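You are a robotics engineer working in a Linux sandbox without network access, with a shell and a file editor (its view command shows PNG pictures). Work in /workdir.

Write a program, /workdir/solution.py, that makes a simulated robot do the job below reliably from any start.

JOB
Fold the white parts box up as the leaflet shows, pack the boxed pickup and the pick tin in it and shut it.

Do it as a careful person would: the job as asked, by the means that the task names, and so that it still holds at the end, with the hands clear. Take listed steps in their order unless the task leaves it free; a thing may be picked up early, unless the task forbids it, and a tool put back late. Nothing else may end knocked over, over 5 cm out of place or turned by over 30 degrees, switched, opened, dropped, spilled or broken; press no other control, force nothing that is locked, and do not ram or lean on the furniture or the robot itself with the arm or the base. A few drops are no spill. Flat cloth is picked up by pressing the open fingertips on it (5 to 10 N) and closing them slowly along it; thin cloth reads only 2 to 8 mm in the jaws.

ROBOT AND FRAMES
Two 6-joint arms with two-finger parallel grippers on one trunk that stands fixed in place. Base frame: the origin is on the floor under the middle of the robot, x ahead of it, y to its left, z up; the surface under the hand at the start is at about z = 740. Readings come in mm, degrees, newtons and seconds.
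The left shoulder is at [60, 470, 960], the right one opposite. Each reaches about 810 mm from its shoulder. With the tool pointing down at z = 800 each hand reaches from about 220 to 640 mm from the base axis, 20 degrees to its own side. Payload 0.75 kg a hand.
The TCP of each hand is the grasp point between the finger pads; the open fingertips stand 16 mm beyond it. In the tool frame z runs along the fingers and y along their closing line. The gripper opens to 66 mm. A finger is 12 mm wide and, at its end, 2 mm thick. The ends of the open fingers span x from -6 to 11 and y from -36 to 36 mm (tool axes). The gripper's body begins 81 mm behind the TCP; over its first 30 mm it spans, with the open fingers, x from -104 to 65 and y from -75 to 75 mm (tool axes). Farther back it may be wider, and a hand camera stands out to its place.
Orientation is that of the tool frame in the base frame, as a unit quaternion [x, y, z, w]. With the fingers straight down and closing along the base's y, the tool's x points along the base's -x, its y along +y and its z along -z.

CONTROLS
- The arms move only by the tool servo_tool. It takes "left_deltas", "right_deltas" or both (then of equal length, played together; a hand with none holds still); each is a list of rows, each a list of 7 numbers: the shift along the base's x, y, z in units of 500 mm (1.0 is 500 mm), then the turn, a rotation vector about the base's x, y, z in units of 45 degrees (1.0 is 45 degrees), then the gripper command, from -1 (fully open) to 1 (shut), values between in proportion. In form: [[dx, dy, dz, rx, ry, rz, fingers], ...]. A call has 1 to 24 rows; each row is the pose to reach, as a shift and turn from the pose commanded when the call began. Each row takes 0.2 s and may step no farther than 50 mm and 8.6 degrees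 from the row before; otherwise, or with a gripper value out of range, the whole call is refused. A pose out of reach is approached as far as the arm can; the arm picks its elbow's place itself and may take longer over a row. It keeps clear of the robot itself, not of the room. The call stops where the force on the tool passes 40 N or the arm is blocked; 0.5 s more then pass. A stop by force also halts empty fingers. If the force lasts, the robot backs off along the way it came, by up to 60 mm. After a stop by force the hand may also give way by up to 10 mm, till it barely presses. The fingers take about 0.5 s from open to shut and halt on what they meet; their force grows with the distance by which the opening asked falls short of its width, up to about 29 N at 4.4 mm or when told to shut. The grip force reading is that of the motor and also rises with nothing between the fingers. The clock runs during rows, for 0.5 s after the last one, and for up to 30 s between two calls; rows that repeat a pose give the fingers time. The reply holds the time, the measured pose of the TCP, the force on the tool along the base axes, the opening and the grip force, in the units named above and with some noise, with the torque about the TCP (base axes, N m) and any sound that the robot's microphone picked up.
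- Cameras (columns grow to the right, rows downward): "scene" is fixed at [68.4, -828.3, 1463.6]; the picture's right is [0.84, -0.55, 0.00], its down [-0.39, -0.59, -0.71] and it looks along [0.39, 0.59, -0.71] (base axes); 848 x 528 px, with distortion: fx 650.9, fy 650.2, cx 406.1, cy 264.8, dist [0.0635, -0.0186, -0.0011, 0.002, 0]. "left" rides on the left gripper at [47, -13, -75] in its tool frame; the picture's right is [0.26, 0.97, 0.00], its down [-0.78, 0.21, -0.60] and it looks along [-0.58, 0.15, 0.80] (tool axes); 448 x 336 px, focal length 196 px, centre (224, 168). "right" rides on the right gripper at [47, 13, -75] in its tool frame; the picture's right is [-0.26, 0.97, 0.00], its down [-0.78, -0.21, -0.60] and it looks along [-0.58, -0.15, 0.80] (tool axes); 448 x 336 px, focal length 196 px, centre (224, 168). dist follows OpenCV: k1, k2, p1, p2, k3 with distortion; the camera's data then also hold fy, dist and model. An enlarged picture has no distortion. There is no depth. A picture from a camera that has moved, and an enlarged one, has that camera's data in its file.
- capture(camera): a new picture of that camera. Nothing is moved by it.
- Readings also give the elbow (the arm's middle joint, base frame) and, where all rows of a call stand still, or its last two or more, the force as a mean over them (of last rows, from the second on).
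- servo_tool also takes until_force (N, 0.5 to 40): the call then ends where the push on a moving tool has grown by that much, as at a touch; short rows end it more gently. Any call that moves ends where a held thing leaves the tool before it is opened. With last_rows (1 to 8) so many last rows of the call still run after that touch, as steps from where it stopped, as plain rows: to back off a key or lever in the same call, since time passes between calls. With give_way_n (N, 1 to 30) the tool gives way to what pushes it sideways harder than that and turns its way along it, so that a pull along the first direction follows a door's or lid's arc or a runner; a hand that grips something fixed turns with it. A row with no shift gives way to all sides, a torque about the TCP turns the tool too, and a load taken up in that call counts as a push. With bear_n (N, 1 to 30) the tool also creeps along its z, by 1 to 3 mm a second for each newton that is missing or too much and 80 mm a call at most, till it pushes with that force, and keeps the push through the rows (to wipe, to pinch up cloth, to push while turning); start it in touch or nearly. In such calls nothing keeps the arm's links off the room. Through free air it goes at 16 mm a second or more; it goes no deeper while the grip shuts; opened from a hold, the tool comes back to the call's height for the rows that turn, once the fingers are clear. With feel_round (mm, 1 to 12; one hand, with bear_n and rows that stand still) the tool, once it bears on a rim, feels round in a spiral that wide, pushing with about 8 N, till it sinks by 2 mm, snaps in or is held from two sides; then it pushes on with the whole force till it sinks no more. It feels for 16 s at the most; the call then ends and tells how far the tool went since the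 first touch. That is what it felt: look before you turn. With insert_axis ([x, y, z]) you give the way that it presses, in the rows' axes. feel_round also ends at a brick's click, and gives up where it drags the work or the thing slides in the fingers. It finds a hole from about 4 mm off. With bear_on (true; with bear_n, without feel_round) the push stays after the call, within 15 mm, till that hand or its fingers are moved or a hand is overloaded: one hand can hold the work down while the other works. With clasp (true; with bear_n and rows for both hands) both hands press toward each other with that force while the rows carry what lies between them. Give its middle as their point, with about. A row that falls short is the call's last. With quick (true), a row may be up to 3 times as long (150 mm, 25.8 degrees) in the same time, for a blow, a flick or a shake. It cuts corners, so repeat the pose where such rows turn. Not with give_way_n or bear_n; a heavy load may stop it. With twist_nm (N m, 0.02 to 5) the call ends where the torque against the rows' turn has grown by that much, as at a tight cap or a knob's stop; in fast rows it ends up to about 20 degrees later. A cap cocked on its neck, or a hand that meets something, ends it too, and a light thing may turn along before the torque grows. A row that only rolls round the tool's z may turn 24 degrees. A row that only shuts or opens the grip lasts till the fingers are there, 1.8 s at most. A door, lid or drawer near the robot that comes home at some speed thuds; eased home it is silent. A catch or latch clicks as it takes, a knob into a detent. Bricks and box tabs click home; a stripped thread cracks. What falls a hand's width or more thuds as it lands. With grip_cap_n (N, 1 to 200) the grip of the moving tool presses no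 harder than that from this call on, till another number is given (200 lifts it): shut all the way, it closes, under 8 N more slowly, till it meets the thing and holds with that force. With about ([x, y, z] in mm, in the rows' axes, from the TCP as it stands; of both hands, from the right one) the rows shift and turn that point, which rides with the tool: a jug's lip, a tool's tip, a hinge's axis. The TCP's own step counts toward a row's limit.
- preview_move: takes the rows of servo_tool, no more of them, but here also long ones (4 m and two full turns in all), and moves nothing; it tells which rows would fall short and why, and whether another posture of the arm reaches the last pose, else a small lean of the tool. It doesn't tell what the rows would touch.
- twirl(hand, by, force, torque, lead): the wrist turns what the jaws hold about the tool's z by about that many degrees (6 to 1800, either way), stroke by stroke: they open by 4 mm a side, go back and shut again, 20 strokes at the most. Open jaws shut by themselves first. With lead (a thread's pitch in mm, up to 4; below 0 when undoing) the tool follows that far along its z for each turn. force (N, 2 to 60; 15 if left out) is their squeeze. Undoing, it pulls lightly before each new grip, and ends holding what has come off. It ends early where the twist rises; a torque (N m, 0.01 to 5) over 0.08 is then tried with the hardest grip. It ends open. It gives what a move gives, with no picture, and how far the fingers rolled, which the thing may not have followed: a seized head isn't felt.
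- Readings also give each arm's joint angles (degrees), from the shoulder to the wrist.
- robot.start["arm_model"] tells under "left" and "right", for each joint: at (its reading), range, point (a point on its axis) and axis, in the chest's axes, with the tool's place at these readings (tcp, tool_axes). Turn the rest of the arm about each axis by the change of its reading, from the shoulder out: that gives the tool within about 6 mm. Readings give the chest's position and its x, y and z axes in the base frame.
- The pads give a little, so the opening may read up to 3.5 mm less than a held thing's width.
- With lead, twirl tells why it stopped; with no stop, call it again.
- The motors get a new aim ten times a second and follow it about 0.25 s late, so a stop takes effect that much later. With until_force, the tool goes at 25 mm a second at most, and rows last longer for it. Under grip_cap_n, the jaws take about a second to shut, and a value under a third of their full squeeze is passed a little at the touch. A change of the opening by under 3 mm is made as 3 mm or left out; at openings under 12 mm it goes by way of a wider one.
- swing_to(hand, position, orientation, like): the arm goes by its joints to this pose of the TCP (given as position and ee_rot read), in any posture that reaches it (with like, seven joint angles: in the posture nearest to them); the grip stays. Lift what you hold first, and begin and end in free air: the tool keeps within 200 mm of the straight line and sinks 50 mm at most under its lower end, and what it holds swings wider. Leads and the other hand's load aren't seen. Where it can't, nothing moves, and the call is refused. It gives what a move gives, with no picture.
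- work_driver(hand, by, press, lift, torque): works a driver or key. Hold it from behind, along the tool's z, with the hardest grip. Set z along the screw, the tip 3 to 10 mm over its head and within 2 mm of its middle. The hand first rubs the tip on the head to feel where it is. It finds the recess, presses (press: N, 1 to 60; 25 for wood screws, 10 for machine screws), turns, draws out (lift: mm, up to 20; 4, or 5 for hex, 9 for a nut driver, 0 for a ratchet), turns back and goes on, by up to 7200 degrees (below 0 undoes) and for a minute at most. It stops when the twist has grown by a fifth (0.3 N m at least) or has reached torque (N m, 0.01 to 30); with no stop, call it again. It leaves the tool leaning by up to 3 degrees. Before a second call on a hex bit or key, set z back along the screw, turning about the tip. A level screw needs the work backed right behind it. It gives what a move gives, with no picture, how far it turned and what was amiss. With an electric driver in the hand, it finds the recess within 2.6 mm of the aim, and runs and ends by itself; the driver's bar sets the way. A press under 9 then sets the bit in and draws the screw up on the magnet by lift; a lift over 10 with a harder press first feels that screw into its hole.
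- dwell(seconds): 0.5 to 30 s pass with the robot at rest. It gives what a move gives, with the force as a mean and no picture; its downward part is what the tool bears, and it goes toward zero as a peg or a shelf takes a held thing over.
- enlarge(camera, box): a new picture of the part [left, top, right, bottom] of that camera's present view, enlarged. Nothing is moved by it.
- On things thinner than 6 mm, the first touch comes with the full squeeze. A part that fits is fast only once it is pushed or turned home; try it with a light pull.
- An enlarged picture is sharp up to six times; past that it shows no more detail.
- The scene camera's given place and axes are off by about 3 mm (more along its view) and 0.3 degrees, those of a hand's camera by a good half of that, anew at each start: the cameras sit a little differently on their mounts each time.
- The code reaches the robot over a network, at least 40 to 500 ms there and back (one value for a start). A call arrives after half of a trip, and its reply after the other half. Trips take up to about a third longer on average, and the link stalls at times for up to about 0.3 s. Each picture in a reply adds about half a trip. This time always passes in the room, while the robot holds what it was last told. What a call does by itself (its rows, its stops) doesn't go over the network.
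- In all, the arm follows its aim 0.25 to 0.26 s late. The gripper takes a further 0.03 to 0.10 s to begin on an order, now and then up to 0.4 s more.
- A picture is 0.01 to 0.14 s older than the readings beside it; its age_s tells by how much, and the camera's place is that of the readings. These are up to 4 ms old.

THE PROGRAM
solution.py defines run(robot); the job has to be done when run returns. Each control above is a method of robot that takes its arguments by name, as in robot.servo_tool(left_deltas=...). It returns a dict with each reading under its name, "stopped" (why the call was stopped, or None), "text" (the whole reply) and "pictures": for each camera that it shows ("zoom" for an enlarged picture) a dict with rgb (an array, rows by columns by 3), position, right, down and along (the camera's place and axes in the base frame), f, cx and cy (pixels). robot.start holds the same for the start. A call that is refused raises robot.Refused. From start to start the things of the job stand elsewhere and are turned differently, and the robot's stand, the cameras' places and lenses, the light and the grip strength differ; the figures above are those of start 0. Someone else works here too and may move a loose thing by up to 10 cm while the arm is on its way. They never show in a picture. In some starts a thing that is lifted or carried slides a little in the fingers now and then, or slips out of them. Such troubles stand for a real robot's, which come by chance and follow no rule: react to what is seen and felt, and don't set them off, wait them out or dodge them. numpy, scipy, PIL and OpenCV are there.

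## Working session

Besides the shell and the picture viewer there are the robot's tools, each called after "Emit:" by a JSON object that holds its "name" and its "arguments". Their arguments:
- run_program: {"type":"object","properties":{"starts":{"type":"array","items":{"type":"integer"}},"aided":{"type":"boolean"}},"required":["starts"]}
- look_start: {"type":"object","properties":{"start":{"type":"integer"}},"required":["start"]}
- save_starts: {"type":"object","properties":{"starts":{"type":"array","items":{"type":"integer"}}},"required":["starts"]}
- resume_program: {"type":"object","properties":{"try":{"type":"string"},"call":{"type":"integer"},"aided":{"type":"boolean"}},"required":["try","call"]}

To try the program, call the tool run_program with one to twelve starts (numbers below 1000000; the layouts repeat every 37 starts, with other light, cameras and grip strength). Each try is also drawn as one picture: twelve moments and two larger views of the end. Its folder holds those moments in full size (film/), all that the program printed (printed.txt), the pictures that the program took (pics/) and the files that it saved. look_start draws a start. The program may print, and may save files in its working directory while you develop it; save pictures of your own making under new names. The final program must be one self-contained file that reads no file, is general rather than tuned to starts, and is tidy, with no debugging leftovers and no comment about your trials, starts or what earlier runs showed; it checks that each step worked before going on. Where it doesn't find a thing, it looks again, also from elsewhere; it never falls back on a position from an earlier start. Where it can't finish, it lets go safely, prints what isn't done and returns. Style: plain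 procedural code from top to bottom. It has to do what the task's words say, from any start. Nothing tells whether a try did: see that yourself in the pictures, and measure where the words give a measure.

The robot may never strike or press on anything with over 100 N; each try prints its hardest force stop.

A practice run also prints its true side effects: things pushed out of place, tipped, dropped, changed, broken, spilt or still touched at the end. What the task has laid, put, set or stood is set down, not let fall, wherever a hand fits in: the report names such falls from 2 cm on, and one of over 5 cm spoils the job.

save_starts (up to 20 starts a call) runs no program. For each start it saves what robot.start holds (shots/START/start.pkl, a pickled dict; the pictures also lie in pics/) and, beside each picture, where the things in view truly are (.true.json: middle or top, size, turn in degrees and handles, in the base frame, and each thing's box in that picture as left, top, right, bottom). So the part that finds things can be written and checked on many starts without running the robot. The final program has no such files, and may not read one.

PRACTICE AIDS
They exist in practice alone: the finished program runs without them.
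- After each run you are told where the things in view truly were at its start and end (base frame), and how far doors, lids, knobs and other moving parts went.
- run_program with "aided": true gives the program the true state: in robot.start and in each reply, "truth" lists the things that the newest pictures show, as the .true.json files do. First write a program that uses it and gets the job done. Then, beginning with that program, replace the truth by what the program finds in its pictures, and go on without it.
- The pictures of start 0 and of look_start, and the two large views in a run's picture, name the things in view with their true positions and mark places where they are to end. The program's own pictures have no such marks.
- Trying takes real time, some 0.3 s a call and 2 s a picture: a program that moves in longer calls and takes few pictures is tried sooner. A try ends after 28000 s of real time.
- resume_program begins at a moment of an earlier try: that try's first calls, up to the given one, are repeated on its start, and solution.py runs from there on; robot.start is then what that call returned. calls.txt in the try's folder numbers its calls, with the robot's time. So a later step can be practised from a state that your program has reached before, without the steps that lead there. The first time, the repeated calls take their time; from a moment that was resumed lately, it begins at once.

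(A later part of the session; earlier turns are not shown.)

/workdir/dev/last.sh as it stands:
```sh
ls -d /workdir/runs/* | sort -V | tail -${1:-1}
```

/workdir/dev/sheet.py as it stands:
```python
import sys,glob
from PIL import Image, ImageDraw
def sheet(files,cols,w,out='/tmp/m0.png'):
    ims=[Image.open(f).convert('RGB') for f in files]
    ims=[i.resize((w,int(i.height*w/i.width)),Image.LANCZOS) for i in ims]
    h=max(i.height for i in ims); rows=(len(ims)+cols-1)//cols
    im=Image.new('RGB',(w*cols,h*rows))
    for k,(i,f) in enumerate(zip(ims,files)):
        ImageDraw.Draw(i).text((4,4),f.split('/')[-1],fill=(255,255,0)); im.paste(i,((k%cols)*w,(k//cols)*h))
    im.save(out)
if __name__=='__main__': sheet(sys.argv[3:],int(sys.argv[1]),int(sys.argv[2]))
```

```bash
cd /workdir; d=$(sh dev/last.sh); cut -c1-220 $d/log.txt; python3 dev/sheet.py 4 400 $d/s0[2-9]*.png
```

```text
above r tip=[ -0.2 -20.9  13.5] c=[  2.2 -15.4  18.2] F=[-1.6 -2.1  1.9] w=0.0 |  box=[328.0, -105.0, 741.0] 172.0 t0
bias [-0.07, 1.12, 0.67, -0.14, -0.18, 0.09]
table r tip=[  2.  -14.6   3.9] c=[  5.9 -10.2   5.4] F=[-2.7 -4.2  8. ] w=0.0 |  box=[330.0, -103.0, 741.0] 172.0 t0
hold r tip=[  2.1 -14.    3.4] c=[-15.3 -36.3 -23.1] F=[ 4.4  7.8 28.5] w=0.0 |  box=[330.0, -102.0, 741.0] 172.0 t0
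above l tip=[  0.2 201.1  13.6] c=[  5.5 198.7  19. ] F=[-2.4  1.2  1.9] w=66.0 |  box=[330.0, -102.0, 741.0] 172.0 t0
bias [-0.4, 1.07, 0.06, -0.08, -0.69, -0.0]
table l tip=[  1.6 201.2   4.5] c=[  5.2 199.3   7.6] F=[-3.   3.4  5.5] w=65.7 |  box=[330.0, -103.0, 741.0] 172.0 t0
al56 v196 l tip=[  1.4 201.4   3.8] c=[  0.6 194.6   4.7] F=[-3.   5.7 11.6] w=64.8 |  box=[330.0, -103.0, 741.0] 172.0 t0
al56 v192 l tip=[  1.9 201.    4.2] c=[  1.4 190.1   5.3] F=[-7.3 11.2 14.1] w=65.1 |  box=[330.0, -103.0, 741.0] 172.0 t0
al56 v188 l tip=[  4.9 197.2   4.2] c=[  1.6 185.9   5.5] F=[-6.1  9.7 12.1] w=65.4 |  box=[330.0, -103.0, 741.0] 172.0 t0
al56 v184 l tip=[  6.7 193.4   4.4] c=[  1.6 181.9   5.5] F=[-4.3  9.  10.2] w=65.4 |  box=[330.0, -103.0, 741.0] 172.0 t0
al56 v180 l tip=[  7.9 191.1   4.1] c=[  1.5 177.8   5.5] F=[-4.   9.6 11.1] w=65.4 |  box=[330.0, -103.0, 741.0] 172.0 t0
above l tip=[  0.1 201.9  15.5] c=[  6.2 198.6  19.5] F=[-2.2  1.5  1.9] w=66.0 |  box=[330.0, -103.0, 741.0] 172.0 t0
bias [-0.19, 0.98, 0.08, 0.11, 0.11, -0.14]
table l tip=[  2.5 201.5   3.5] c=[  6.2 198.8   1.8] F=[-9.5  9.6 17.6] w=65.4 |  box=[330.0, -103.0, 741.0] 172.0 t0
al40 v196 l tip=[  2.5 201.4   3.9] c=[  2.  193.4   3.4] F=[-4.9  7.5 10.5] w=65.7 |  box=[330.0, -103.0, 741.0] 172.0 t0
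al40 v192 l tip=[  3.  200.7   3.6] c=[  2.1 189.5   3.4] F=[-8.7 11.8 15. ] w=65.7 |  box=[330.0, -103.0, 741.0] 172.0 t0
al40 v188 l tip=[  4.3 198.7   3.5] c=[  2.1 185.5   3.4] F=[-9.9 14.3 18.2] w=65.7 |  box=[330.0, -103.0, 741.0] 172.0 t0
al40 v184 l tip=[  6.2 195.9   3.6] c=[  2.  181.4   3.4] F=[-8.  13.7 17.1] w=66.0 |  box=[330.0, -103.0, 741.0] 172.0 t0
al40 v180 l tip=[  8.  193.2   3.7] c=[  2.  177.4   3.4] F=[-7.6 13.4 16.7] w=66.0 |  box=[330.0, -103.0, 741.0] 172.0 t0
above l tip=[ -0.7 201.9  13. ] c=[  1.2 198.7  16.3] F=[ 0.3 -0.1  1.5] w=66.0 |  box=[330.0, -103.0, 741.0] 172.0 t0
bias [-0.14, 1.12, 0.82, -0.22, -0.1, 0.44]
table l tip=[ -2.6 203.7   1. ] c=[  2.  198.7   1.3] F=[-5.7  7.1 14.5] w=66.0 |  box=[329.0, -103.0, 741.0] 172.0 t0
al10 v196 l tip=[  0.6 191.7   1.2] c=[  4.1 186.    6.1] F=[-4.4  5.3  4.2] w=66.0 |  box=[329.0, -103.0, 741.0] 172.0 t0
al10 v192 l tip=[  0.8 191.5   1.1] c=[  2.5 183.8   6. ] F=[-2.9  4.7  4.4] w=66.0 |  box=[329.0, -103.0, 741.0] 172.0 t0
al10 v188 l tip=[  1.5 189.6   1.1] c=[  3.  180.3   6. ] F=[-5.1  7.   5.9] w=66.0 |  box=[329.0, -103.0, 741.0] 172.0 t0
al10 v184 l tip=[  2.3 188.1   1.2] c=[  2.9 176.3   6. ] F=[-6.2  8.7  7.9] w=66.0 |  box=[329.0, -103.0, 741.0] 172.0 t0
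al10 v180 l tip=[  2.5 187.8   1. ] c=[  2.8 172.3   6.1] F=[-8.6 11.9 10.8] w=66.0 |  box=[329.0, -103.0, 741.0] 172.0 t0
a0 l tip=[  2.8 187.4   1.4] c=[ -1.5 157.8  25.4] F=[ 1.9  7.7 -1.7] w=66.0 |  box=[329.0, -104.0, 741.0] 172.0 t0
a3 l tip=[  2.7 187.2   4.9] c=[ -3.3 159.1  30.9] F=[ 3.6  6.2 -3.2] w=66.0 | F=2 box=[329.0, -104.0, 741.0] 172.0 t0
a6 l tip=[  3.  187.   10.1] c=[ -1.8 156.8  38.2] F=[ 0.4  8.1 -3. ] w=66.0 | F=3 T=2 I=2 box=[329.0, -104.0, 741.0] 172.0 t0
a10 l tip=[  3.  185.   19.2] c=[ -1.  152.8  47.4] F=[-1.6 10.5 -2.1] w=66.0 | F=4 T=6 I=6 box=[329.0, -104.0, 741.0] 172.0 t0
a15 l tip=[  3.3 181.6  28.9] c=[ -3.7 149.9  55.7] F=[-1.3 10.3 -1.1] w=66.0 | F=5 T=11 I=11 box=[329.0, -104.0, 741.0] 172.0 t0
a20 l tip=[  3.3 177.2  38.7] c=[ -4.5 148.   63.7] F=[-0.5  9.4 -0.2] w=66.0 | F=7 T=15 I=14 box=[329.0, -104.0, 741.0] 172.0 t0
a25 l tip=[  3.1 170.9  48.7] c=[ -5.2 145.5  71.4] F=[ 0.8  7.5 -0.1] w=66.0 | F=10 T=21 I=14 box=[329.0, -104.0, 741.0] 172.0 t0
a30 l tip=[-12.  148.3  59.2] c=[ -5.8 142.5  78.7] F=[ 0.1 -0.4 -2.5] w=66.0 | T=4 I=-2 box=[329.0, -104.0, 741.0] 172.0 t0
a35 l tip=[-10.8 146.5  64.7] c=[ -6.3 138.9  85.6] F=[ 0.7 -0.4 -2.5] w=66.0 | T=4 I=-2 box=[329.0, -104.0, 741.0] 172.0 t0
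a40 l tip=[-11.3 142.4  71.9] c=[ -7.1 135.5  88.8] F=[-1.   1.1 -1.6] w=66.0 | T=4 I=-2 box=[329.0, -104.0, 741.0] 172.0 t0
a45 l tip=[-12.2 138.7  75.6] c=[ -9.2 133.2  82.5] F=[-3.3  3.7  0.2] w=66.0 | T=4 I=-2 box=[329.0, -104.0, 741.0] 172.0 t0
off l tip=[  2.1 201.3  71.2] c=[  7.4 197.3  87.7] F=[ 4.1 -3.9 -1.7] w=66.0 | T=4 I=-2 box=[329.0, -105.0, 741.0] 172.0 t0
dwell l tip=[  4.9 168.9  77.5] c=[ 10.  165.   94.5] F=[ 3.8 -3.6 -1.5] w=66.0 | T=4 I=-2 box=[329.0, -105.0, 741.0] 172.0 t0
dwell l tip=[  5.3 169.   78.9] c=[ 10.  165.   94.5] F=[ 2.9 -2.7 -1.3] w=66.0 | T=4 I=-2 box=[329.0, -105.0, 741.0] 172.0 t0
dwell l tip=[  6.  168.8  82.5] c=[ 10.  165.   94.5] F=[ 1.3 -1.3 -0.8] w=66.0 | T=4 I=-2 box=[329.0, -105.0, 741.0] 172.0 t0
```

View /tmp/m0.png

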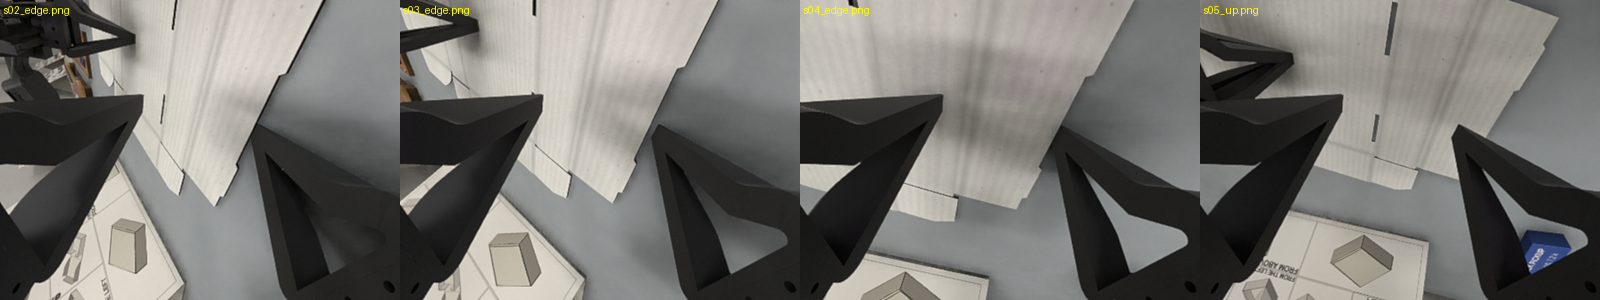

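```bash
cd /workdir
python3 - <<'E'
import json,numpy as np
from scipy.optimize import least_squares
np.set_printoptions(precision=2,suppress=True)
obs=[]
for s in range(20):
    T={}
    for c in ['scene','left','right']:
        for t in json.load(open(f'shots/{s}/pics/000_{c}.true.json'))['things']: T[t['name']]=t
    for n,t in T.items():
        if n.startswith('white parts box'):
            for k in ['centre','pivot']:
                if k in t: obs.append((s,n[16:]+':'+k,t[k]))
    obs.append((s,'yaw',T['white parts box']['yaw']))
keys=sorted({o[1] for o in obs}-{'yaw',':centre'})
def res(x):
    P=x[:60].reshape(20,3); Q=x[60:].reshape(-1,2); r=[]
    for s,k,v in obs:
        if k=='yaw': r.append((np.degrees(P[s,2])-(v%360-180))); continue
        q=Q[keys.index(k)] if k in keys else np.zeros(2); c,sn=np.cos(P[s,2]),np.sin(P[s,2])
        r+= [P[s,0]+c*q[0]-sn*q[1]-v[0],P[s,1]+sn*q[0]+c*q[1]-v[1]]
    return r
s=least_squares(res,np.zeros(60+2*len(keys)))
for k,q in zip(keys,s.x[60:].reshape(-1,2)): print(k,q)
P=s.x[:60].reshape(20,3); P[:,2]=np.degrees(P[:,2]); np.save('dev/true_pose.npy',P); print(np.std(s.fun),P[[3,4,12,15]])
E
```

```text
back wall:centre [ 63.24 -86.51]
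back wall:pivot [ 48.02 -65.79]
front wall:centre [-62.91  86.83]
front wall:pivot [-47.94  66.05]
inner wall:centre [-96.88 133.1 ]
inner wall:pivot [-81.98 112.78]
left back ear:centre [153.39 -21.39]
left back ear:pivot [137.38   2.28]
left front ear:centre [ 30.57 151.92]
left front ear:pivot [ 47.84 128.12]
left lid wing:centre [212.08 -99.39]
left lid wing:pivot [ 194.8 -109.9]
left side:centre [91.81 64.32]
left side:pivot [71.1  49.42]
lid flap:centre [ 192.55 -236.78]
lid flap:pivot [ 179.1  -220.65]
lid:centre [ 126.66 -165.66]
lid:pivot [  80.35 -104.65]
right back ear:centre [ -27.72 -152.03]
right back ear:pivot [ -45.15 -129.34]
right front ear:centre [-153.67   21.19]
right front ear:pivot [-137.13   -3.11]
right lid wing:centre [  47.53 -229.96]
right lid wing:pivot [  61.41 -215.61]
right side:centre [-90.66 -65.81]
right side:pivot [-69.79 -50.72]
wall top:centre [-79.82 110.14]
wall top:pivot [-77.85 107.29]
34.18780403771682 [[ 467.21 -123.01  -39.71]
 [ 327.87 -104.88  -43.6 ]
 [ 423.72  -78.69  -31.59]
 [ 342.8   -58.24  305.41]]
```

```bash
cd /workdir; ls; cat dev/xlib.py
```

```text
dev
pics
runs
shots
solution.py
start0
import numpy as np, cv2
from PIL import Image
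from scipy.spatial.transform import Rotation as Rot, Slerp
np.set_printoptions(precision=1,suppress=True,linewidth=200)
S={}
def log(*a):
    with open('log.txt','a') as f: print(*a,file=f)
def unit(v): v=np.asarray(v,float); return v/np.linalg.norm(v)
def frame(z,x):
    z=unit(z); x=np.asarray(x,float); x=unit(x-z*(x@z)); return np.stack([x,np.cross(z,x),z],1)
def rot(axis,deg): return Rot.from_rotvec(unit(axis)*np.radians(deg)).as_matrix()
DOWN=frame([0,0,-1],[-1,0,0])
def init(robot,cmd=None):
    S['robot']=robot; S['r']=robot.start; S['n']=0; S['truth']={}
    for h in ('left','right'):
        S[h]=dict(p=pos(h),R=ori(h),g=(1-2*S['r'][h+'_gripper_width']/66))
        S[h]['g']=float(np.clip(S[h]['g'],-1,1))
    note(robot.start)
def note(r):
    if 'time' in r and 'left_position' in r: S['r']=r
    for t in r.get('truth',[]): S['truth'][t['name'].replace('white parts box ','')]=t
    return r
def pos(h): return np.array(S['r'][h+'_position'])
def ori(h): return Rot.from_quat(S['r'][h+'_ee_rot']).as_matrix()
def force(h): return np.array(S['r'].get(h+'_mean force',S['r'][h+'_wrist_force']))
def swing(h,p,R):
    r=note(S['robot'].swing_to(hand=h,position=list(map(float,p)),orientation=list(map(float,Rot.from_matrix(R).as_quat()))))
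    S[h]['p']=np.array(p,float); S[h]['R']=R; return r
def rows_for(h,way,step=30,dstep=7):
    p,R,g=S[h]['p'],S[h]['R'],S[h]['g']; out=[]
    for w in way:
        q=np.array(w[0],float) if w[0] is not None else p; Q=w[1] if len(w)>1 and w[1] is not None else R; f=w[2] if len(w)>2 and w[2] is not None else g
        rv=Rot.from_matrix(Q@R.T).as_rotvec()
        n=int(max(1,np.ceil(np.linalg.norm(q-p)/step),np.ceil(np.degrees(np.linalg.norm(rv))/dstep)))
        for i in range(1,n+1): out.append((p+(q-p)*i/n,Rot.from_rotvec(rv*i/n).as_matrix()@R,f))
        p,R,g=q,Q,f
    return out
def play(rows,**kw):
    n=max(len(v) for v in rows.values())
    for h in rows: rows[h]=rows[h]+[rows[h][-1]]*(n-len(rows[h]))
    for a in range(0,n,24):
        args={}; old={h:S[h]['p'] for h in rows}
        for h in rows:
            args[h+'_deltas']=[[*map(float,(p-S[h]['p'])/500),*map(float,np.degrees(Rot.from_matrix(R@S[h]['R'].T).as_rotvec())/45),float(g)] for p,R,g in rows[h][a:a+24]]
        r=note(S['robot'].servo_tool(**args,**kw))
        for h in rows:
            p,R,g=rows[h][a:a+24][-1]; S[h].update(p=p,R=R,g=g)
        if r['stopped']:
            if 'as was asked' not in r['stopped']: log('   STOP',r['stopped'])
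            k=int(r['stopped'].split('row ')[1].split()[0].strip(':'))-1 if 'row ' in r['stopped'] else 0
            for h in rows:
                if "row's line" in r['stopped']:
                    p1,R1,_=rows[h][a+k]; p0=rows[h][a+k-1][0] if k else old[h]; d=p1-p0
                    S[h].update(p=p0+d*((pos(h)-p0)@d/(d@d) if d@d>1e-6 else 1),R=R1)
                else: S[h].update(p=pos(h),R=ori(h))
            break
    for l in r['text'].split('\n'):
        if not l.startswith(('left_','right_','time','chest','left joints','right joints','stop')): log('   >>',l)
    return r
def go(h,*way,step=30,dstep=7,**kw): return play({h:rows_for(h,way,step,dstep)},**kw)
def boxframe():
    b=S['truth']['white parts box']; th=np.radians(b['yaw']-180)
    return np.array([b['centre'][0],b['centre'][1],740.]),rot([0,0,1],np.degrees(th))
def snap(name,cam='scene',at=None,half=200):
    if at is None: r=S['robot'].capture(camera=cam); c=r['pictures'][cam]
    else:
        c=S['scene']; P=np.array(at)-c['position']; z=P@c['along']; x=c['cx']+c['f']*(P@c['right'])/z; y=c['cy']+c['f']*(P@c['down'])/z; w=half*c['f']/z
        r=S['robot'].enlarge(camera='scene',box=[int(max(0,x-w)),int(max(0,y-w*.62)),int(min(848,x+w)),int(min(528,y+w*.62))]); c=r['pictures']['zoom']
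    if at is None and cam=='scene': S['scene']=c
    note(r); S['n']+=1
    Image.fromarray(c['rgb']).save(f"s{S['n']:02d}_{name}.png"); return c
SHORT={'left side':'Sf','right side':'Sn','left front ear':'Eff','right front ear':'Efn','left back ear':'Ebf','right back ear':'Ebn','front wall':'F','wall top':'T','inner wall':'I','back wall':'B','lid':'L','left lid wing':'Wf','right lid wing':'Wn','lid flap':'P'}
def angles():
    now={t['name'].replace('white parts box ','') for t in S['r'].get('truth',[])}
    b=S['truth']['white parts box']
    return ' '.join(f"{v}={S['truth'][k]['now']:.0f}" for k,v in SHORT.items() if k in now and abs(S['truth'][k]['now'])>0.5)+f" box={b['centre']} {b['yaw']} t{b['tilt']}"
def rep(tag,h,B=None,tip=(0,0,16)):
    p=pos(h)+ori(h)@tip; c=S[h]['p']+S[h]['R']@tip; f=force(h)
    if B is not None: p=(p-B[0])@B[1]; c=(c-B[0])@B[1]; f=f@B[1]
    log(f"{tag} {h[0]} tip={p} c={c} F={f} w={S['r'][h+'_gripper_width']} |",angles())
def W(B,q): return B[0]+B[1]@np.asarray(q,float)
def at(B,q,R,tip=(0,0,16),g=None):
    return (W(B,q)-B[1]@R@np.array(tip,float),B[1]@R,g)
def still(h,n=3,**kw): return go(h,*[(None,)]*n,**kw)
def hold(h,B,q,R,n=15):
    go(h,at(B,[q[0],q[1],12],R,g=1)); go(h,at(B,[q[0],q[1],-8],R),step=4,until_force=4); still(h,6,bear_n=n,bear_on=True); rep('hold',h,B)
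def hold(h,B,q,R,n=4):
    go(h,at(B,[q[0],q[1],14],R,g=1)); still(h,2); go(h,at(B,[q[0],q[1],-8],R),step=4,until_force=4); go(h,(S[h]['p']-[0,0,n],),step=2); still(h); rep('hold',h,B)
def table(h,B,q,R,tip,g):
    go(h,at(B,[q[0],q[1],12],R,tip,g=g)); still(h,2); go(h,at(B,[q[0],q[1],-10],R,tip),step=4,until_force=4); still(h); rep('table',h,B,tip)
    return ((pos(h)+ori(h)@tip)-B[0])[2]
import numpy as np
from scipy.spatial.transform import Rotation as Rot
SHOULDER={'left':np.array([60.,470,960]),'right':np.array([60.,-470,960])}
LO=np.radians([-175,-104,2,-175,-105,-175]); HI=np.radians([175,70,178,175,126,175])
def Rx(a): c,s=np.cos(a),np.sin(a); return np.array([[1,0,0],[0,c,-s],[0,s,c]])
def Ry(a): c,s=np.cos(a),np.sin(a); return np.array([[c,0,s],[0,1,0],[-s,0,c]])
def Rz(a): c,s=np.cos(a),np.sin(a); return np.array([[c,-s,0],[s,c,0],[0,0,1]])
FLANGE=np.array([[0,0,1],[0,1,0],[-1,0,0.]])
def readq(r,h):
    q=np.radians(np.array(r[h+'_joint angles'])[[0,1,3,4,5,6]])
    return q*([-1,1,1,-1,1,-1] if h=='left' else 1)
def fk(h,q):
    R1=Rz(q[0]); R2=R1@Ry(q[1]); R3=R1@Ry(q[1]+q[2]-np.pi/2); R4=R3@Rx(q[3]); R5=R4@Ry(q[4]); R6=R5@Rx(q[5])
    s=SHOULDER[h]; e=s+R2@[60,0,300]; w=e+R3@[300,0,0]; p=w+R5@[199.8,0,0]
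    ax=np.array([[0,0,1],R1[:,1],R1[:,1],R3[:,0],R4[:,1],R5[:,0]]); pts=np.array([s,s,e,w,w,w])
    return p,R6@FLANGE,ax,pts
def jac(h,q,pt=None):
    p,R,ax,pts=fk(h,q); pt=p if pt is None else pt
    return np.vstack([np.cross(ax,pt-pts).T,ax.T])
def ik(h,p,R,near=None):
    w=p-199.8*R[:,2]-SHOULDER[h]; q1=np.arctan2(w[1],w[0]); r=np.hypot(w[0],w[1]); d=np.hypot(r,w[2]); a=np.hypot(60,300)
    if d>a+300-0.01: return None
    el=np.arctan2(w[2],r); A=np.arccos((a*a+d*d-300**2)/(2*a*d)); Bq=np.arccos((300**2+d*d-a*a)/(2*300*d))
    q2=np.pi/2-(el+A)-np.arctan2(60,300); q3=np.pi/2-(el-Bq)-q2
    M=(Rz(q1)@Ry(q2+q3-np.pi/2)).T@R@FLANGE.T
    q5=np.arccos(np.clip(M[0,0],-1,1)); q4=np.arctan2(M[1,0],-M[2,0]); q6=np.arctan2(M[0,1],M[0,2])
    wrap=lambda x:(x+np.pi)%(2*np.pi)-np.pi
    sols=[np.array([q1,q2,q3,q4,q5,q6]),np.array([q1,q2,q3,wrap(q4+np.pi),-q5,wrap(q6+np.pi)])]
    if near is None: return sols[0]
    return min(sols,key=lambda q:np.abs(q-near).sum())
KP=np.array([64,240,227,20,37,10.]); FR=np.radians([.25,.85,.58,.3,.35,.3]); TIP=np.array([0,0,16.])
def qnow(h): return ik(h,pos(h),ori(h),readq(S['r'],h))
def cmd_for(h,q,F,tip,sgn=None):
    p,R,_,_=fk(h,q); J=jac(h,q,p+R@tip)[:3]/1000; tau=J.T@np.asarray(F,float)
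    if sgn is None: sgn=np.clip(tau/KP/FR,-1,1)
    p,R,_,_=fk(h,q-S[h].get('bias',0)+tau/KP+FR*sgn); return p,R
def path(h,B,pts,R,tip=TIP,Fs=None,g=None,step=3,learn=False,**kw):
    qp=qnow(h); rows=[]; sg=S[h].get('sg',np.zeros(6)); prev=S[h].get('at'); Fp=np.array(S[h].get('F',[0,0,0.])); Rp=B[1].T@ori(h)
    prev=(pos(h)+ori(h)@tip-B[0])@B[1] if prev is None else (prev[0]+prev[1]@tip-B[0])@B[1]
    if S[h].get('at') is not None: qp=ik(h,*S[h]['at'],qp); Rp=B[1].T@S[h]['at'][1]
    for i,pt in enumerate(pts):
        Ri=R[i] if isinstance(R,list) else R; rv=Rot.from_matrix(Ri@Rp.T).as_rotvec()
        pt=np.array(pt,float); F=np.array(Fs[i] if Fs else [0,0,0],float); n=int(max(1,np.ceil(np.linalg.norm(pt-prev)/step),np.ceil(np.degrees(np.linalg.norm(rv))/5)))
        for k in range(1,n+1):
            p,Rw,_=at(B,prev+(pt-prev)*k/n,Rot.from_rotvec(rv*k/n).as_matrix()@Rp,tip); q=ik(h,p,Rw,qp); sg=np.clip(sg+(q-qp)/np.radians(.15),-1,1); qp=q
            rows.append((*cmd_for(h,q,B[1]@(Fp+(F-Fp)*k/n),tip,sg),S[h]['g'] if g is None else g))
        prev=pt; Fp=F; Rp=Ri
    S[h].update(F=Fp,sg=sg,at=(p,Rw))
    r=play({h:rows+[rows[-1]]*(0 if 'until_force' in kw else 2)},**kw)
    if r['stopped']: S[h]['at']=None
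    if learn: S[h]['bias']=S[h].get('bias',0)+qnow(h)-qp
    return r
def over(h,B,q,R,tip=TIP,g=None):
    p,Rw,_=at(B,q,R,tip); swing(h,p,Rw); S[h].update(at=None,F=[0,0,0],sg=np.zeros(6))
def table(h,B,q,R,tip=TIP,g=1):
    path(h,B,[[q[0],q[1],35]],R,tip,g=g,step=15,learn=True); path(h,B,[[q[0],q[1],14]],R,tip,step=10,learn=True); rep('above',h,B,tip); log('bias',np.degrees(S[h]['bias']).round(2).tolist())
    z0=14
    for z in [6,2,-2,-6,-10]:
        path(h,B,[[q[0],q[1],z]],R,tip); z0=((pos(h)+ori(h)@tip)-B[0])[2]
        if z0>z+2.5: break
    S[h]['at']=(pos(h),ori(h)); rep('table',h,B,tip)
    return z0
def hold(h,B,q,R,n=20):
    table(h,B,q,R); go(h,cmd_for(h,qnow(h),[0,0,-n],TIP),step=8); still(h); S[h]['at']=(pos(h),ori(h)); S[h]['F']=[0,0,-n]; rep('hold',h,B)
```

```bash
cd /workdir; cat dev/util.py; cat dev/sheet.py; cat dev/last.sh; ls dev; ls shots/12; ls shots/12/pics; cat shots/12/pics/*scene*.true.json
```

```text
import numpy as np, cv2, json, pickle
from PIL import Image
def load_pic(base):
    d=json.load(open(base+'.json')); d['rgb']=np.array(Image.open(base+'.png').convert('RGB'))
    for k in ['position','right','down','along']: d[k]=np.array(d[k],float)
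    return d
def project(c,P):
    P=np.asarray(P,float)-c['position']
    z=P@c['along']; x=(P@c['right'])/z; y=(P@c['down'])/z
    if 'dist' in c and c['dist'] is not None:
        k1,k2,p1,p2,k3=c['dist']; r2=x*x+y*y; g=1+r2*(k1+r2*(k2+r2*k3))
        x,y=x*g+2*p1*x*y+p2*(r2+2*x*x), y*g+p1*(r2+2*y*y)+2*p2*x*y
    return np.stack([c['cx']+c['f']*x,c['cy']+c.get('fy',c['f'])*y],-1)
def topview(c,x0,x1,y0,y1,z,res):
    xs=np.arange(x1,x0,-res); ys=np.arange(y1,y0,-res)
    X,Y=np.meshgrid(xs,ys,indexing='ij')
    uv=project(c,np.stack([X,Y,np.full_like(X,z)],-1)).astype(np.float32)-0.5
    return cv2.remap(c['rgb'],uv[...,0],uv[...,1],cv2.INTER_CUBIC)
import sys,glob
from PIL import Image, ImageDraw
def sheet(files,cols,w,out='/tmp/m0.png'):
    ims=[Image.open(f).convert('RGB') for f in files]
    ims=[i.resize((w,int(i.height*w/i.width)),Image.LANCZOS) for i in ims]
    h=max(i.height for i in ims); rows=(len(ims)+cols-1)//cols
    im=Image.new('RGB',(w*cols,h*rows))
    for k,(i,f) in enumerate(zip(ims,files)):
        ImageDraw.Draw(i).text((4,4),f.split('/')[-1],fill=(255,255,0)); im.paste(i,((k%cols)*w,(k//cols)*h))
    im.save(out)
if __name__=='__main__': sheet(sys.argv[3:],int(sys.argv[1]),int(sys.argv[2]))
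ls -d /workdir/runs/* | sort -V | tail -${1:-1}
kin.py
last.sh
sheet.py
true_pose.npy
util.py
xlib.py
pics
start.pkl
000_left.json
000_left.png
000_left.true.json
000_right.json
000_right.png
000_right.true.json
000_scene.json
000_scene.png
000_scene.true.json
{"time_s": 0.0, "things": [{"name": "white parts box", "centre": [425.0, -79.0, 741.0], "size": [173.0, 163.0, 3.0], "yaw": -175.0, "tilt": 0, "foot_top_z": [740.0, 743.0], "box": [381, 224, 469, 332]}, {"name": "boxed pickup", "centre": [501.0, 188.0, 750.0], "size": [95.0, 45.0, 21.0], "yaw": -14.0, "tilt": 0, "foot_top_z": [740.0, 761.0], "box": [251, 197, 295, 260]}, {"name": "white parts box inside", "top": [425.0, -81.0, 743.0], "size": [146.0, 126.0], "yaw": -175.0}, {"name": "pick tin", "centre": [392.0, 169.0, 749.0], "size": [50.0, 50.0, 19.0], "yaw": -171.0, "tilt": 0, "foot_top_z": [740.0, 759.0], "box": [266, 279, 299, 310]}, {"name": "white parts box right side", "centre": [313.0, -88.0, 741.0], "moves": "turns", "axis": [-0.08, 1.0, 0.0], "pivot": [338.0, -86.0, 741.0], "now": -0.0, "shut_open": [90.0, 0.0], "box": [390, 329, 490, 363]}, {"name": "white parts box right back ear", "centre": [321.0, -194.0, 741.0], "handles": [[327.0, -216.0, 741.0]], "moves": "turns", "axis": [-1.0, -0.08, 0.0], "pivot": [318.0, -166.0, 741.0], "now": 0.0, "shut_open": [90.0, 0.0], "box": [488, 337, 510, 354]}, {"name": "white parts box back wall", "centre": [433.0, -186.0, 741.0], "moves": "turns", "axis": [-1.0, -0.08, 0.0], "pivot": [431.0, -160.0, 741.0], "now": -0.0, "shut_open": [90.0, 0.0], "box": [497, 220, 514, 274]}, {"name": "white parts box right front ear", "centre": [304.0, 20.0, 741.0], "handles": [[307.0, 43.0, 741.0]], "moves": "turns", "axis": [1.0, 0.08, 0.0], "pivot": [306.0, -10.0, 741.0], "now":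 -0.0, "shut_open": [90.0, 0.0], "box": [354, 334, 392, 363]}, {"name": "white parts box front wall", "centre": [416.0, 28.0, 741.0], "moves": "turns", "axis": [1.0, 0.08, 0.0], "pivot": [418.0, 3.0, 741.0], "now": -0.0, "shut_open": [90.0, 0.0], "box": [350, 228, 389, 334]}, {"name": "white parts box right lid wing", "centre": [340.0, -299.0, 741.0], "handles": [[325.0, -312.0, 741.0]], "moves": "turns", "axis": [-0.08, 1.0, 0.0], "pivot": [359.0, -294.0, 741.0], "now": 0.0, "shut_open": [90.0, 0.0], "box": [563, 313, 609, 342]}, {"name": "white parts box inner wall", "centre": [412.0, 85.0, 741.0], "handles": [[410.0, 102.0, 741.0]], "moves": "turns", "axis": [1.0, 0.08, 0.0], "pivot": [414.0, 60.0, 741.0], "now": -0.0, "shut_open": [90.0, 0.0], "box": [317, 233, 353, 333]}, {"name": "white parts box wall top", "centre": [414.0, 57.0, 741.0], "moves": "turns", "axis": [1.0, 0.08, 0.0], "pivot": [414.0, 53.0, 741.0], "now": -0.0, "shut_open": [90.0, 0.0], "box": [347, 233, 357, 333]}, {"name": "white parts box lid", "centre": [441.0, -287.0, 741.0], "moves": "turns", "axis": [-1.0, -0.08, 0.0], "pivot": [435.0, -211.0, 741.0], "now": 0.0, "shut_open": [90.0, 0.0], "box": [509, 215, 613, 317]}, {"name": "white parts box left side", "centre": [536.0, -70.0, 741.0], "moves": "turns", "axis": [0.08, -1.0, 0.0], "pivot": [511.0, -72.0, 741.0], "now": 0.0, "shut_open": [90.0, 0.0], "box": [381, 193, 474, 229]}, {"name": "white parts box left back ear", "centre": [545.0, -176.0, 741.0], "handles": [[536.0, -199.0, 741.0]], "moves": "turns", "axis": [-1.0, -0.08, 0.0], "pivot": [543.0, -148.0, 741.0], "now": 0.0, "shut_open": [90.0, 0.0], "box": [474, 192, 511, 219]}, {"name": "green power lead", "centre": [390.0, 421.0, 743.0], "corners": [[347.0, 449.0, 742.0], [343.0, 399.0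, 742.0], [460.0, 388.0, 745.0], [460.0, 452.0, 745.0]], "top_z": 745.0, "box": [105, 305, 148, 330]}]}
```

```bash
cd /workdir; ls pics runs; ls pics/* | head -30; ls runs/$(ls runs | sort -V | tail -1)
```

```text
pics:

runs:
002_start4
003_start3
004_start15
005_start12
006_start12
007_start1
008_start12
009_start12
010_start4
calls.txt
film
film.png
log.txt
pics
printed.txt
s01_0.png
s02_edge.png
s03_edge.png
s04_edge.png
s05_up.png
solution.pyls: cannot access 'pics/*': No such file or directory
```

View /workdir/start0/pics/000_scene.png

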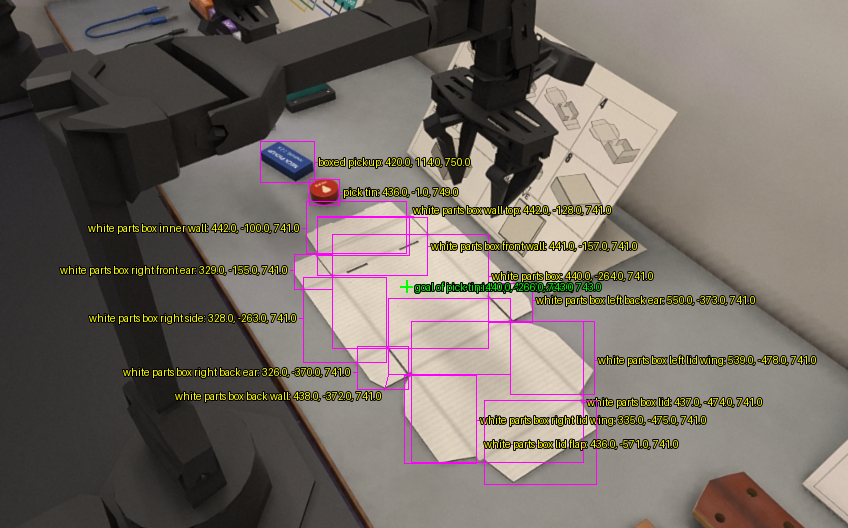

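```bash
cd /workdir; python3 dev/sheet.py 3 560 shots/12/pics/000_left.png shots/12/pics/000_right.png shots/12/pics/000_scene.png shots/4/pics/000_left.png shots/4/pics/000_right.png shots/4/pics/000_scene.png; cat shots/12/pics/000_left.json; echo; cat shots/12/pics/000_scene.json; ls runs/*/pics | head -50
```

```text
{"position": [309.8, 203.9, 1130.7], "right": [-0.2514, 0.9677, 0.0124], "down": [0.7843, 0.1963, 0.5885], "along": [0.5671, 0.1577, -0.8085], "f": 196.4, "cx": 224.0, "cy": 168.0, "age_s": 0.025}
{"position": [256.5, -28.7, 1768.2], "right": [0.0064, -1.0, 0.0], "down": [-0.9839, -0.0063, -0.1785], "along": [0.1784, 0.0011, -0.9839], "f": 625.8, "cx": 406.1, "cy": 264.8, "fy": 625.1, "dist": [0.0635, -0.0186, -0.0011, 0.002, 0], "model": "radial", "age_s": 0.037}runs/002_start4/pics:
000_left.json
000_left.png
000_right.json
000_right.png
000_scene.json
000_scene.png
001_zoom.json
001_zoom.png
002_zoom.json
002_zoom.png
003_zoom.json
003_zoom.png
004_zoom.json
004_zoom.png
005_zoom.json
005_zoom.png
006_zoom.json
006_zoom.png

runs/003_start3/pics:
000_left.json
000_left.png
000_right.json
000_right.png
000_scene.json
000_scene.png
002_zoom.json
002_zoom.png
003_zoom.json
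003_zoom.png
004_zoom.json
004_zoom.png
005_zoom.json
005_zoom.png
006_zoom.json
006_zoom.png
007_zoom.json
007_zoom.png
008_zoom.json
008_zoom.png

runs/004_start15/pics:
000_left.json
000_left.png
000_right.json
000_right.png
000_scene.json
000_scene.png
003_zoom.json
```

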